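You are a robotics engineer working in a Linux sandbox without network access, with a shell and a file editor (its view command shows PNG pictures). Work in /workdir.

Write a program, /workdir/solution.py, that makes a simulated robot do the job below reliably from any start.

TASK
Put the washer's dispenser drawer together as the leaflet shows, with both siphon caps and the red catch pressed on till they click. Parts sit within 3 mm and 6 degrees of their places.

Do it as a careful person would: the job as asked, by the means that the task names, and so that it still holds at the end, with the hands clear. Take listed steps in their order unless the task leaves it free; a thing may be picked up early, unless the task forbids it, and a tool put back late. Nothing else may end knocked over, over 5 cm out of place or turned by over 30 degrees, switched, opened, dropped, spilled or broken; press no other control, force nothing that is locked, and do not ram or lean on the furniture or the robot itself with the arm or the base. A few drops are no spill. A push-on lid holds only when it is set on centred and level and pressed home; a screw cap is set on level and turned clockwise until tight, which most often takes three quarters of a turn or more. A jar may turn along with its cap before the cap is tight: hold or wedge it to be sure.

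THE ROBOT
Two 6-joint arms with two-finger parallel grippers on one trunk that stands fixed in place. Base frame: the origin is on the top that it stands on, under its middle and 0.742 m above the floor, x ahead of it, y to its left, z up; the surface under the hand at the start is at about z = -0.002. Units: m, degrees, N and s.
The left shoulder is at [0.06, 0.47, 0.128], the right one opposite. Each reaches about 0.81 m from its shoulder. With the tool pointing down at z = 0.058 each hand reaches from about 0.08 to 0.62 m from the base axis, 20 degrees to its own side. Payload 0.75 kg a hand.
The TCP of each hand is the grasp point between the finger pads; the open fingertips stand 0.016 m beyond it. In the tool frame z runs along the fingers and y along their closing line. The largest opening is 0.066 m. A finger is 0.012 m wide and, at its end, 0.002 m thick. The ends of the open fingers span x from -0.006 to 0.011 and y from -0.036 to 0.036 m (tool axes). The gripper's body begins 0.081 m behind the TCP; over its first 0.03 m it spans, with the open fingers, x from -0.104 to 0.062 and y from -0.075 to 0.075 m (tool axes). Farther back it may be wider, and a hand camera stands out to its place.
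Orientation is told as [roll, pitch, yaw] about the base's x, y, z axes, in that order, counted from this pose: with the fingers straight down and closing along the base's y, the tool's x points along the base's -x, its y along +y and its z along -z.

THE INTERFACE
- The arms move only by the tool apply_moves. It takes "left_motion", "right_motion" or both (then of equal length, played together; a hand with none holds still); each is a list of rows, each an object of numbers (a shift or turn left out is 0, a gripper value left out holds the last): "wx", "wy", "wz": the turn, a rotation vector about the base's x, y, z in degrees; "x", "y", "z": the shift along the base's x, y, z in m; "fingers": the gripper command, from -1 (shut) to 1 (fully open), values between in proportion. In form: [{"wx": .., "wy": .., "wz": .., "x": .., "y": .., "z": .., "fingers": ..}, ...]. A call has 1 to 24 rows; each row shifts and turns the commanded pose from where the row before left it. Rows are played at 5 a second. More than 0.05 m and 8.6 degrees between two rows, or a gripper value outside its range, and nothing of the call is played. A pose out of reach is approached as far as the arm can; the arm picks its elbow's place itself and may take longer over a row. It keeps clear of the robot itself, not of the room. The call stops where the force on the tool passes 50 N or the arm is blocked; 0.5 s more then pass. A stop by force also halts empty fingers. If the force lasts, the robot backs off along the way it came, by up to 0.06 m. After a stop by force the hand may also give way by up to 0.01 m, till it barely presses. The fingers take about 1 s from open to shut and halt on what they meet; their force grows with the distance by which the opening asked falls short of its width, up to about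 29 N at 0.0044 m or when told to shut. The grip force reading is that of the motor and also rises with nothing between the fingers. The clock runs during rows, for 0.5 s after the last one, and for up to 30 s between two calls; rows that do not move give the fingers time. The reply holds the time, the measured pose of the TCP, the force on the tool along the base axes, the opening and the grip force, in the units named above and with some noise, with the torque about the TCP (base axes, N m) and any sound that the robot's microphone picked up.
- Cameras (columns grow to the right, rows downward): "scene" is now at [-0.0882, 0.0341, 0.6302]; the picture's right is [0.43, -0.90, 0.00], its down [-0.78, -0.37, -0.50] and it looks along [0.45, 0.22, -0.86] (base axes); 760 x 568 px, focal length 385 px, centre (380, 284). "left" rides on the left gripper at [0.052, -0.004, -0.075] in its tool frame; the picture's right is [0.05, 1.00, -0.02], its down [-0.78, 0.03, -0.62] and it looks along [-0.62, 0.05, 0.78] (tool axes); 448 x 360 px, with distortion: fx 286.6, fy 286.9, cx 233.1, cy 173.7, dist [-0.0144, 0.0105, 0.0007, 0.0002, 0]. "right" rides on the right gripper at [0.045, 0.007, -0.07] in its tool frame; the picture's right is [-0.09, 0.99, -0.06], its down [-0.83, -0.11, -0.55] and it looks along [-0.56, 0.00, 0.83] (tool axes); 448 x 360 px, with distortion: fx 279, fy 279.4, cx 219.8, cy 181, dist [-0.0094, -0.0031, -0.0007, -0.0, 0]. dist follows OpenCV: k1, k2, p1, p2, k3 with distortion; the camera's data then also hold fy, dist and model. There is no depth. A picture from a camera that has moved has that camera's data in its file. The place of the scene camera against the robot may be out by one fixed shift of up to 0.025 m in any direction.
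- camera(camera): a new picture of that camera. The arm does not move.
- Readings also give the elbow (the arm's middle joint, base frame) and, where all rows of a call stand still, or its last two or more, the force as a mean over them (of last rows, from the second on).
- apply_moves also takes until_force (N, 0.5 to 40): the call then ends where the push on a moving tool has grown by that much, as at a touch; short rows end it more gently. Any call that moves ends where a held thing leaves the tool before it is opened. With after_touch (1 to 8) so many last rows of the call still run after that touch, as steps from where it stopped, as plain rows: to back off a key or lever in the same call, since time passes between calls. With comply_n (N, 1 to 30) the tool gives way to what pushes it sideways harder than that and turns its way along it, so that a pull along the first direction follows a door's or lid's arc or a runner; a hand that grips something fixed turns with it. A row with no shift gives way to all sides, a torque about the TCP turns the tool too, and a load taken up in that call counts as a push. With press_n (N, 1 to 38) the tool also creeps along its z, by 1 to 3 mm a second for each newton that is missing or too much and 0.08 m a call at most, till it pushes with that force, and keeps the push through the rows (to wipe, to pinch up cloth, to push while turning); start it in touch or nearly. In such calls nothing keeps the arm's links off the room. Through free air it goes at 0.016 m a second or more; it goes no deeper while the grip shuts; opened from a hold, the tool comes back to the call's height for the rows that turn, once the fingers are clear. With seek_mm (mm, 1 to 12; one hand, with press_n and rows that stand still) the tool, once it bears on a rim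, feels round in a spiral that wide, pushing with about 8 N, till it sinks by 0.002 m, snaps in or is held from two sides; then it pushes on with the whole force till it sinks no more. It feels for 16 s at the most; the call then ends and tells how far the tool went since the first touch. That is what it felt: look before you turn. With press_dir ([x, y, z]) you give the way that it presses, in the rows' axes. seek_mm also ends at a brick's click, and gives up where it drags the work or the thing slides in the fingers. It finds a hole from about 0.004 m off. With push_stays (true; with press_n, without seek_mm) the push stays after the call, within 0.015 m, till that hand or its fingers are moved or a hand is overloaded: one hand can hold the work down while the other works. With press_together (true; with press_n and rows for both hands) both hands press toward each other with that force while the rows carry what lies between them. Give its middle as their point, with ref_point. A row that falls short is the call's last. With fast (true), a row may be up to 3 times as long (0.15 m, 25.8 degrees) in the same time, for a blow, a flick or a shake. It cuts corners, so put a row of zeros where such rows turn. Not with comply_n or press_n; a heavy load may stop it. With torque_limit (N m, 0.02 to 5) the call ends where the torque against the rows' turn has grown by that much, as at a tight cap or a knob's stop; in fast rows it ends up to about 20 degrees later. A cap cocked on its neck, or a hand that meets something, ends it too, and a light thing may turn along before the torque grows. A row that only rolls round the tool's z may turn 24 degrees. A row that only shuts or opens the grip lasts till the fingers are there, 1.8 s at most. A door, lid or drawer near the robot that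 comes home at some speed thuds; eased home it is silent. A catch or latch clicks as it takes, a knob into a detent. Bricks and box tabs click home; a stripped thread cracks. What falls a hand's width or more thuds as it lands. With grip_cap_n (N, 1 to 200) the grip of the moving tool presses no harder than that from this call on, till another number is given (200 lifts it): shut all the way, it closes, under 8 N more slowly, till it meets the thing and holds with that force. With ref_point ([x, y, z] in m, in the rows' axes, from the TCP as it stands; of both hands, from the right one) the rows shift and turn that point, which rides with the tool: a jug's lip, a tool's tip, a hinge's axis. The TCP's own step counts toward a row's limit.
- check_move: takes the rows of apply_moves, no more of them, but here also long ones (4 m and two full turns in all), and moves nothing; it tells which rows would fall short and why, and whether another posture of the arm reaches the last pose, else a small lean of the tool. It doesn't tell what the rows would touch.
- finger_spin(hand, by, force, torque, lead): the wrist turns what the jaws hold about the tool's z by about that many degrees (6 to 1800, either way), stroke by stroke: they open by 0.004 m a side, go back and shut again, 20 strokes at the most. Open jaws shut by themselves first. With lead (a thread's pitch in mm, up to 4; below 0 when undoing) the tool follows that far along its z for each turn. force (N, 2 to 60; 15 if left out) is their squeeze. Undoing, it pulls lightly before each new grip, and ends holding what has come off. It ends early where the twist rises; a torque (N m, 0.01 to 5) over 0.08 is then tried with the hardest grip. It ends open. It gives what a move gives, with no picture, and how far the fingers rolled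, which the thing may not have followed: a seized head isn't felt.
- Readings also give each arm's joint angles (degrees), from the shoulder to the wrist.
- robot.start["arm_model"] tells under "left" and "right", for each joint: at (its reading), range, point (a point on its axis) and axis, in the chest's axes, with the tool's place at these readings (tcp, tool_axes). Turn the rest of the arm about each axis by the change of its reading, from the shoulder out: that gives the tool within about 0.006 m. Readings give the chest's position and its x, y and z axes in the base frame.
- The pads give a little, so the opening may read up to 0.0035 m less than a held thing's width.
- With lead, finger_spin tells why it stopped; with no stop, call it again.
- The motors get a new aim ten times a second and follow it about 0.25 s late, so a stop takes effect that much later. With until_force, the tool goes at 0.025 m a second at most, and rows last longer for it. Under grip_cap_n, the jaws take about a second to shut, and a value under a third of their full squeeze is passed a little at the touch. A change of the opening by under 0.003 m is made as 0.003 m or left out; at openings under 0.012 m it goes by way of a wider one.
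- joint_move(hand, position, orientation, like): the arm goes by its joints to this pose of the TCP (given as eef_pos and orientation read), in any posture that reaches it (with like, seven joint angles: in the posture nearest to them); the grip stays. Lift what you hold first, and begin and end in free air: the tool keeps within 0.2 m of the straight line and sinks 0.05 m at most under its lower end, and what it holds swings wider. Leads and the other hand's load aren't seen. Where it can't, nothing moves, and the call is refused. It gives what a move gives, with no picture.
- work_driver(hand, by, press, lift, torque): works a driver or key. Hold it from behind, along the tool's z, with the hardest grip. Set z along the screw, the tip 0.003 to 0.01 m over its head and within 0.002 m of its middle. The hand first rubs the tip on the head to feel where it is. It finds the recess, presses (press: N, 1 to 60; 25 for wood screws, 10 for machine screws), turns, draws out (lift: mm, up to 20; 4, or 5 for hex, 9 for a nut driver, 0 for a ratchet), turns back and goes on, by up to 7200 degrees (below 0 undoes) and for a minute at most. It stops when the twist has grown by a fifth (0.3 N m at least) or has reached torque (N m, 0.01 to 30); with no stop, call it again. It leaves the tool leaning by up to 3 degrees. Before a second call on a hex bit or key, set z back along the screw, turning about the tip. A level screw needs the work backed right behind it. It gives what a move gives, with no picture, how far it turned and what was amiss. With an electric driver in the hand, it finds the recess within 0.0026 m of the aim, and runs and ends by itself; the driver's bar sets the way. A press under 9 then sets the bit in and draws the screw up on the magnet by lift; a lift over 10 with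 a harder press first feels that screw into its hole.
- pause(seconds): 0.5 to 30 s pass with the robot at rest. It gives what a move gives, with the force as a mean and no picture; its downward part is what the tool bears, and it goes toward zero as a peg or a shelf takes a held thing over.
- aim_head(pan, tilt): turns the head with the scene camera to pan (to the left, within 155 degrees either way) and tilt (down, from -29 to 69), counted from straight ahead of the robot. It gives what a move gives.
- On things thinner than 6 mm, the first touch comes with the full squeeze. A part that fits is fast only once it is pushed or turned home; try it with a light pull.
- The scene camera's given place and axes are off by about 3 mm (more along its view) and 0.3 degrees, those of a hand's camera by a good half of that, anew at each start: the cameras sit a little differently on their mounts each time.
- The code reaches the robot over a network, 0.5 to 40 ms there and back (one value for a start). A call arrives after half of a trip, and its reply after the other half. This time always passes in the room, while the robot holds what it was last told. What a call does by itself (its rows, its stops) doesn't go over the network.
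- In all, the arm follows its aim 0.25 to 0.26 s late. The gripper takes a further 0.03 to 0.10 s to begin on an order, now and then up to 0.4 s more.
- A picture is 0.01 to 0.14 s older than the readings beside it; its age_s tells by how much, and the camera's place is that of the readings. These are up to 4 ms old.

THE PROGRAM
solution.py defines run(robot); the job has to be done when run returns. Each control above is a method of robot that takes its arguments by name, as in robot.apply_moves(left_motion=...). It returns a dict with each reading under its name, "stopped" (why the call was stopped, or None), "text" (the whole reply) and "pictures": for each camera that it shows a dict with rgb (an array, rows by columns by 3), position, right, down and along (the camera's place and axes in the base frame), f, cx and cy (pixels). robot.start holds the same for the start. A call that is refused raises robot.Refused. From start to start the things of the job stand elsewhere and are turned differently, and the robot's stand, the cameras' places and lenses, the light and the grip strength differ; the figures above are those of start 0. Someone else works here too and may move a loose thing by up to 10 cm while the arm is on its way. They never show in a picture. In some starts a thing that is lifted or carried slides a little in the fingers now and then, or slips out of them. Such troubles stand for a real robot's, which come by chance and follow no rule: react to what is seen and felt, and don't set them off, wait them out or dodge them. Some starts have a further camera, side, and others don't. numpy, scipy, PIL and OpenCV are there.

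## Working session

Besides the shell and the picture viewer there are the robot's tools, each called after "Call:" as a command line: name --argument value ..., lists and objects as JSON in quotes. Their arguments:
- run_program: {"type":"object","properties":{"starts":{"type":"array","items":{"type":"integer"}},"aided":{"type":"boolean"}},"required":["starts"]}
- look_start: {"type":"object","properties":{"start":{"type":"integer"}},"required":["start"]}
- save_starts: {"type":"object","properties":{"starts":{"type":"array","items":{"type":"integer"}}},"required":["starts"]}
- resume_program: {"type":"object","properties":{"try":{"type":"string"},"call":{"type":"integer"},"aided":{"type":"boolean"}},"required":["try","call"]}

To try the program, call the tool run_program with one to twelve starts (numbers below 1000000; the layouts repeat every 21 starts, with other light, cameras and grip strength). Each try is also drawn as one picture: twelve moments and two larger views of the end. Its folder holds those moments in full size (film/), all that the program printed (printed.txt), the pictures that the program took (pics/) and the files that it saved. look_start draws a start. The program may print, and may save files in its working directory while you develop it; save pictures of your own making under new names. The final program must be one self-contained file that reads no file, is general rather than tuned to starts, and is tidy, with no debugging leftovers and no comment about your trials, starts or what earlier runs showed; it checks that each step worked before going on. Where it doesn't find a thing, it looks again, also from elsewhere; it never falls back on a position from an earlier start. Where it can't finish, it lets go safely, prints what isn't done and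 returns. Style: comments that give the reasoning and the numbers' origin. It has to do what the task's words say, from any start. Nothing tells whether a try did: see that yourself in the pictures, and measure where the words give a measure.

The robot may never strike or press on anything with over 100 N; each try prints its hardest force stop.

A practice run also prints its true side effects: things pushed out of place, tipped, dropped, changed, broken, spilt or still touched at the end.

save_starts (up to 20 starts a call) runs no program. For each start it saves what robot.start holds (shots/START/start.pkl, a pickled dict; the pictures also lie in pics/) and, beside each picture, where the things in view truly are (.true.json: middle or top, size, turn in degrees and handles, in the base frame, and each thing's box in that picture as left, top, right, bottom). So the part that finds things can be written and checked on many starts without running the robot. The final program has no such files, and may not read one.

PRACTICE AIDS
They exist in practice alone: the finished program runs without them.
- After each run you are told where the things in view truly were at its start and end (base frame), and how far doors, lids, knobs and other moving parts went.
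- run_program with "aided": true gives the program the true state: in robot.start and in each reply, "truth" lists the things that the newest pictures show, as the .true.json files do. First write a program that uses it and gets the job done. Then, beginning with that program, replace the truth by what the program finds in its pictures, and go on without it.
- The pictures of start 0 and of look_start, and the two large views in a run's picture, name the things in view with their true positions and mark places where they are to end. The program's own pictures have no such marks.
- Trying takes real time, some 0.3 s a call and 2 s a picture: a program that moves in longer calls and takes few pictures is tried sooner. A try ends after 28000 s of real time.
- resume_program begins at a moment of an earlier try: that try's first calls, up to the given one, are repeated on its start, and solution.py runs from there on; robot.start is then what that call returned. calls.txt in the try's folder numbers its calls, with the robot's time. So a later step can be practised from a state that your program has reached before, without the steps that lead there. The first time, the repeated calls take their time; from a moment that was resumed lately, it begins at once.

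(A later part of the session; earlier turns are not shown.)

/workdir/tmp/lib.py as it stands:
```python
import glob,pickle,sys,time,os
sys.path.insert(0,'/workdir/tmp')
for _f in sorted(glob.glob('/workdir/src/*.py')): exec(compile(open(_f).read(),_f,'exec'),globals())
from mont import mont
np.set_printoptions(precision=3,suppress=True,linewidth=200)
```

View /workdir/start0/pics/000_scene.png

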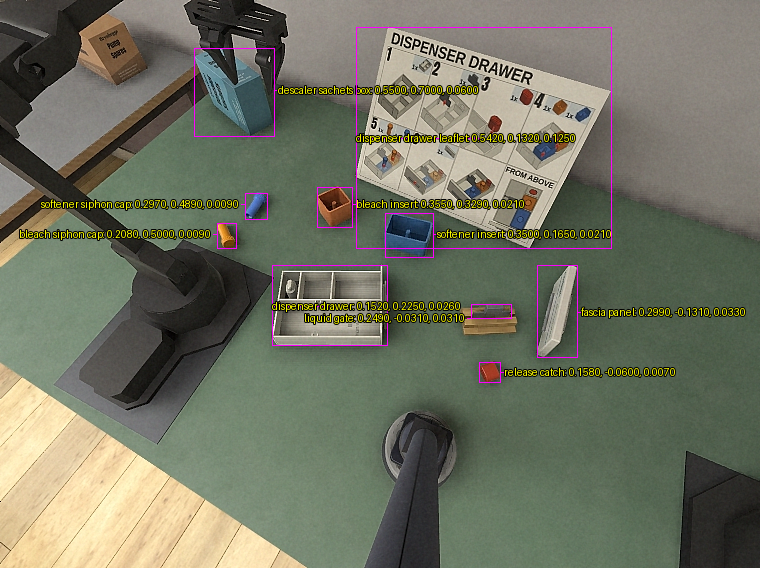

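```bash
cd /workdir && cat tmp/truth.py tmp/calib.py tmp/mont.py; ls runs/009_start0 runs/009_start0/pics | head -40; cat runs/009_start0/calls.txt | head -30; cat shots/0/pics/*scene*.true.json | head -c 2500
```

```text
import json,glob
def truth(s):
    T={}
    for f in glob.glob(f'/workdir/shots/{s}/pics/*.true.json'):
        for t in json.load(open(f))['things']: T[t['name']]=t
    return T
from lib import *
from types import SimpleNamespace as NS
def drawer(p):
    yi=p.yf+p.tf;w=p.w
    return [(block(p.b,(p.yf,93.5),(0,p.h),bevel=(p.bv,0)),block((-p.b+w,p.xd-w/2),(yi,93.5-w),(3,p.h)),block((p.xd+w/2,p.b-w),(yi,p.y1-w/2),(3,p.h)),block((p.xd+w/2,p.b-w),(p.y1+w/2,p.y2-w/2),(3,p.h)),block((p.xd+w/2,p.b-w),(p.y2+w/2,93.5-w),(3,p.h))),
     (block(p.b,(p.yf,yi),(p.h,p.hf)),),(block(p.tw,(p.yt,p.yt+p.tt),(p.t0,p.th),4,1),),(block(30,(p.yt+p.tt,p.yf),(8,p.th-4)),),
     (block((p.xp-p.pw,p.xp+p.pw),(p.yp-p.pt,p.yp+p.pt),(3,p.zp),p.pt-.2),),(block((p.xp-p.gw,p.xp+p.gw),(p.yp-p.gt,p.yp+p.gt),(p.zp,p.zt),p.gt-.2,2,(0,1)),)]+[
     (block(x,(p.yg+s*p.rs-p.rt,p.yg+s*p.rs+p.rt),(3,p.rh)),) for x in((-p.b+w,-p.b+w+p.rl),(p.xd-w/2-p.rl,p.xd-w/2)) for s in(1,-1)]
def insert(p): return [(block(p.a,p.b,(0,p.h),p.r,2,(p.bv,0)),block(p.a-p.w,p.b-p.w,(3,p.h),p.ri)),(rod(p.pr,(3,p.ph),(0,p.pb)),)]
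def cap(p): return [(rod(p.r,(0,p.zh)),rod(p.ri,(0,30))),(rod(p.R,(p.zh,54),(0,p.bv)),)]
def catch(p): return [(block(14,p.t,(0,p.h),p.r,2,(0,p.bv)),block(14-p.w,p.t-p.w,(0,12),5.5))]
def gate(p): return [(block(32,p.t,(0,p.h)),),(block(p.a,p.tt,(p.z0,p.H),1.5,2,(0,1)),),(block(p.bl,p.bw,(p.bz,p.b0)),),(block(p.bl,(p.s0,p.s1),(p.b0,p.bh)),),(block(p.bl,(-p.s1,-p.s0),(p.b0,p.bh)),)]
def fascia(p): return [(block(75,(p.y0,p.y1),(0,p.h),p.r,2,(p.bv,p.b2)),),(block(p.hw,(p.hy,p.y0),(p.h0,p.h1),2.5,0),),(block(p.cw,(p.y1,p.cy),(0,p.ch)),block(p.ci,(p.y1,p.cy),(0,p.cz)))]
WHITE,BLUE,ORANGE,GREY="white","blue","orange","grey"
SP={'dispenser drawer':(drawer,dict(yf=-86.5,tf=3,b=64,h=36,xd=5.5,y1=2,y2=59,yg=23.5,xp=34,yp=75.5,zt=41,tw=38,th=50,hf=56,w=3,yt=-93.5,tt=3,t0=8,pw=13,pt=8,zp=30,gw=9,gt=4,rs=4.2,rt=1.5,rh=36,rl=4,bv=1),5,WHITE,.7,28),
'softener insert':(insert,dict(a=26.2,b=41.2,h=46,r=6,w=3,ri=3,pr=5,ph=36,bv=2,pb=1.5),4,BLUE,.6,23),
'bleach insert':(insert,dict(a=26.2,b=26.2,h=46,r=6,w=3,ri=3,pr=5,ph=36,bv=2,pb=1.5),4,ORANGE,.6,23),
'softener siphon cap':(cap,dict(r=9,zh=42,ri=6,R=12,bv=1),3,BLUE,.15,27),
'release catch':(catch,dict(t=9,h=22,r=8.5,bv=1,w=3),2,ORANGE,.15,11),
'liquid gate':(gate,dict(t=1.5,h=32,a=14,tt=4,z0=28,H=52,bl=45,bw=25,bz=-6,b0=0,s0=2.5,s1=14,bh=14),3,GREY,.3,26),
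'fascia panel':(fascia,dict(y0=-8,y1=5.5,h=69,r=3,bv=1,b2=.5,hw=38,hy=-13,h0=12,h1=20,cw=44.5,ch=50,ci=31,cz=45,cy=13),5,WHITE,.4,34.5)}
FIX={'softener insert':('b','h'),'bleach insert':('b','h'),'dispenser drawer':('yf','hf'),'liquid gate':('H',),'fascia panel':('y1',)}
def truepose(t,zc,s):
    R=turn_z(t['yaw']*DEG)
    if 'cap' in t['name']: R=R@turn_y(-t['tilt']*DEG)
    if 'catch' in t['name']: R=R@turn_x(90*DEG)
    return pose(R,np.array(t['centre'])-R[:,2]*zc*MM*s)
def load(runs,name):
    V=[]
    for run in runs:
        L=pickle.load(open(f'runs/{run}/log.pkl','rb'));st=L[0][2];T={t['name']:t for t in st['truth']}
        s=sum(T['dispenser drawer']['size']+T['fascia panel']['size'][:1])/.521
        for i,(n,k,r) in enumerate(L):
            if n=='camera' and k['tag']==name:
                h=k['camera'];p=Picture(r['pictures'][h]);M=inverse(read_pose(st,h))@Picture(st['pictures'][h]).told
                for F in finger_solids(.066): p.hide(apply(inverse(M),F),9)
                V.append(NS(p=p,s=s,run=run,h=h,M=M,i=i,read=read_pose(L[i-1][2],h),rep={a:b for a,b in L[i-1][2].items() if a!='pictures'},cmd=L[i-1][1],W=truepose(T[name],SP[name][5],s),ch=Chain(st,h)))
    return V
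def draw(p,o,z=2,box=None):
    im=cv2.resize(p.rgb[:,:,::-1],None,fx=z,fy=z,interpolation=cv2.INTER_CUBIC)
    for q,r,l in zip(o.uv,o.rim,o.lit): cv2.circle(im,tuple((((q+.5)*z-.5)*16).round().astype(int).tolist()),12,(255,0,255) if r else (0,0,255) if l else (255,128,0),-1,cv2.LINE_AA,4)
    if box:
        a=np.maximum(o.uv.min(0)-10,0)*z;b=(o.uv.max(0)+10)*z;im=im[int(a[1]):int(b[1]),int(a[0]):int(b[0])]
    return im
if __name__=='__main__':
  for name in [n for n in SP if any(a in n for a in sys.argv[1].split(','))]:
    build,P,sp,paints,lit,zc=SP[name];P=dict(P)
    V=load(['005_start%d'%s for s in ((20,41,19,4,0,16) if 'drawer' in name else (20,41))],name)
    keys=[k for k in P if k not in FIX.get(name,())]
    for it in range(7):
        m=Model(build(NS(**P)),sp,paints,lit);sh=m.shape
        def pts(P):
            c=np.vstack([x for s in build(NS(**P)) for x in s])*MM;a=c[sh.rows[:,0].astype(int)];b=c[sh.rows[:,1].astype(int)];return a+(b-a)*sh.rows[:,2:3]
        dP=np.stack([(pts({**P,k:P[k]+1e-3})-sh.points)/1e-3 for k in keys],2)
        H=np.eye(len(keys))*.5;g=np.zeros(len(keys))
        for v in V:
            G=inverse(v.p.told)@v.W;A=np.block([[np.eye(3),-cross_matrix(G[:3,3])],[np.zeros((3,3)),np.eye(3)]]);S=A@np.diag([.008**2]*3+[(2.5*DEG)**2]*3)@A.T
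            v.f=f=search_fit(v.p,m,v.s,G,S) if it<2 or v.f.support<.4 else Fit(v.p,m,v.s,G,S,start=v.f.pose,reaches=(3,3) if it<5 else (2,2))
            v.p._slopes={}
            if f.support<.3: continue
            o=f.outline;X=apply(f.pose,o.points);miss=np.sum((f.aims-v.p.project(X))*o.normal,1);side=o.normal*v.p.focal/X[:,2:];mv=np.c_[side,-np.sum(side*X[:,:2],1)/X[:,2]]
            J=np.c_[mv,np.cross(X-f.pose[:3,3],mv)];K=np.einsum('nj,njk->nk',mv@f.pose[:3,:3]*v.s,dP[o.index]);w=o.weight*f.agree/2.45
            St=np.linalg.inv(S);Ai=np.linalg.inv(J.T@(J*w[:,None])+St);B=J.T@(K*w[:,None])
            H+=K.T@(K*w[:,None])-B.T@Ai@B;g+=K.T@(w*miss)-B.T@Ai@(J.T@(w*miss)+St@difference(G,f.pose))
        d=np.linalg.solve(H,g)*1.5
        for k,x in zip(keys,d): P[k]+=x
        if 'catch' in name: P['r']=min(P['r'],P['t']-.1)
        for k in('bv','b2','pb'):
            if k in P: P[k]=max(P[k],.2)
    sup=np.array([v.f.support for v in V]);print(name,np.percentile(sup,[0,10,50,90]),' '.join('%s=%.2f(%.2f)'%(k,P[k],e) for k,e in zip(keys,np.sqrt(np.diag(np.linalg.inv(H))))))
    pickle.dump([dict(run=v.run,h=v.h,M=v.M,i=v.i,read=v.read,told=v.p.told,rep=v.rep,cmd=v.cmd,W=v.W,s=v.s,pose=v.f.pose,info=getattr(v.f,'information',None),sup=v.f.support) for v in V],open('tmp/fits_%s.pkl'%name.split()[-1],'wb'))
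    B=sorted([v for v in V if v.f.support>0],key=lambda v:-v.f.evidence)[:8]
    mont([draw(v.p,Outline(v.p,m,v.s,v.f.pose),1.6 if 'drawer' in name or 'fascia' in name else 2,True) for v in B],'tmp/c_%s.png'%name.split()[-1],4,1,True,[v.run[-2:]+' %d'%v.i for v in B])
import sys,cv2,numpy as np
def mont(files,out,cols=3,scale=1.0,rot=True,labels=None):
    ims=[]
    for i,f in enumerate(files):
        im=cv2.imread(f) if isinstance(f,str) else f
        if rot: im=im[::-1,::-1]
        im=cv2.resize(im,None,fx=scale,fy=scale,interpolation=cv2.INTER_CUBIC if scale>1 else cv2.INTER_AREA)
        im=np.ascontiguousarray(im)
        lab=labels[i] if labels else (f.split('/')[-1][:-4] if isinstance(f,str) else str(i))
        cv2.putText(im,lab,(4,14),0,0.5,(0,255,255),1)
        ims.append(im)
    H=max(i.shape[0] for i in ims);W=max(i.shape[1] for i in ims)
    rows=(len(ims)+cols-1)//cols
    M=np.zeros((rows*H,cols*W,3),np.uint8)
    for i,im in enumerate(ims): M[i//cols*H:i//cols*H+im.shape[0],i%cols*W:i%cols*W+im.shape[1]]=im
    cv2.imwrite(out,M)
if __name__=='__main__':
    mont(sys.argv[4:],sys.argv[1],int(sys.argv[2]),float(sys.argv[3]))
runs/009_start0:
calls.txt
film
film.png
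log.pkl
pics
printed.txt
solution.py

runs/009_start0/pics:
000_left.json
000_left.png
000_right.json
000_right.png
000_scene.json
000_scene.png
002_left.json
002_left.png
004_left.json
004_left.png
007_left.json
007_left.png
012_left.json
012_left.png
014_left.json
014_left.png
017_left.json
017_left.png
019_left.json
019_left.png
024_right.json
024_right.png
026_right.json
026_right.png
028_right.json
028_right.png
032_right.json
032_right.png
034_right.json
034_right.png
1 3.4 s apply_moves
2 3.4 s camera
3 4.7 s apply_moves
4 4.7 s camera
5 6.0 s apply_moves
6 6.0 s camera
7 8.0 s apply_moves
8 13.3 s apply_moves
9 14.8 s apply_moves
10 14.8 s camera
11 17.4 s apply_moves
12 17.4 s camera
13 19.7 s apply_moves
14 19.7 s camera
15 22.0 s apply_moves
16 22.0 s camera
17 26.4 s apply_moves
18 31.5 s apply_moves
19 31.5 s camera
20 32.8 s apply_moves
21 32.8 s camera
22 34.0 s apply_moves
23 34.0 s camera
24 36.3 s apply_moves
25 39.6 s apply_moves
26 39.6 s camera
27 42.2 s apply_moves
28 42.2 s camera
29 44.9 s apply_moves
30 44.9 s camera
{"time_s": 0.0, "things": [{"name": "dispenser drawer", "centre": [0.152, 0.225, 0.026], "size": [0.129, 0.189, 0.056], "yaw": 25.0, "tilt": 0, "foot_top_z": [-0.002, 0.055], "box": [272, 265, 387, 345]}, {"name": "softener insert", "centre": [0.35, 0.165, 0.021], "size": [0.053, 0.083, 0.046], "yaw": -172.0, "tilt": 0, "foot_top_z": [-0.002, 0.045], "box": [385, 213, 433, 257]}, {"name": "bleach insert", "centre": [0.355, 0.329, 0.021], "size": [0.053, 0.053, 0.046], "yaw": 147.0, "tilt": 0, "foot_top_z": [-0.002, 0.045], "box": [317, 187, 352, 227]}, {"name": "liquid gate", "centre": [0.249, -0.031, 0.031], "size": [0.065, 0.008, 0.052], "yaw": 117.0, "tilt": 0, "foot_top_z": [0.004, 0.057], "box": [471, 304, 511, 318]}, {"name": "fascia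 panel", "centre": [0.299, -0.131, 0.033], "size": [0.151, 0.026, 0.07], "yaw": -179.0, "tilt": 0, "foot_top_z": [-0.002, 0.068], "box": [537, 265, 577, 357]}, {"name": "softener siphon cap", "centre": [0.297, 0.489, 0.009], "size": [0.023, 0.023, 0.054], "yaw": -176.0, "tilt": 86, "foot_top_z": [-0.005, 0.022], "box": [245, 193, 267, 219]}, {"name": "bleach siphon cap", "centre": [0.208, 0.5, 0.009], "size": [0.023, 0.023, 0.054], "yaw": 54.0, "tilt": 86, "foot_top_z": [-0.005, 0.022], "box": [217, 223, 236, 248]}, {"name": "release catch", "centre": [0.158, -0.06, 0.007], "size": [0.028, 0.018, 0.022], "yaw": -137.0, "tilt": 90, "foot_top_z": [-0.002, 0.016], "box": [479, 362, 500, 382]}, {"name": "descaler sachets box", "centre": [0.55, 0.7, 0.06], "size": [0.123, 0.07, 0.169], "yaw": 159.0, "tilt": 90, "foot_top_z": [-0.002, 0.122], "box": [194, 48, 274, 136]}, {"name": "dispenser drawer leaflet", "centre": [0.542, 0.132, 0.125], "size": [0.4, 0.184, 0.253], "yaw": -95.0, "tilt": 0, "foot_top_z": [-0.002, 0.251], "box": [356, 27, 611, 248]}]}
```

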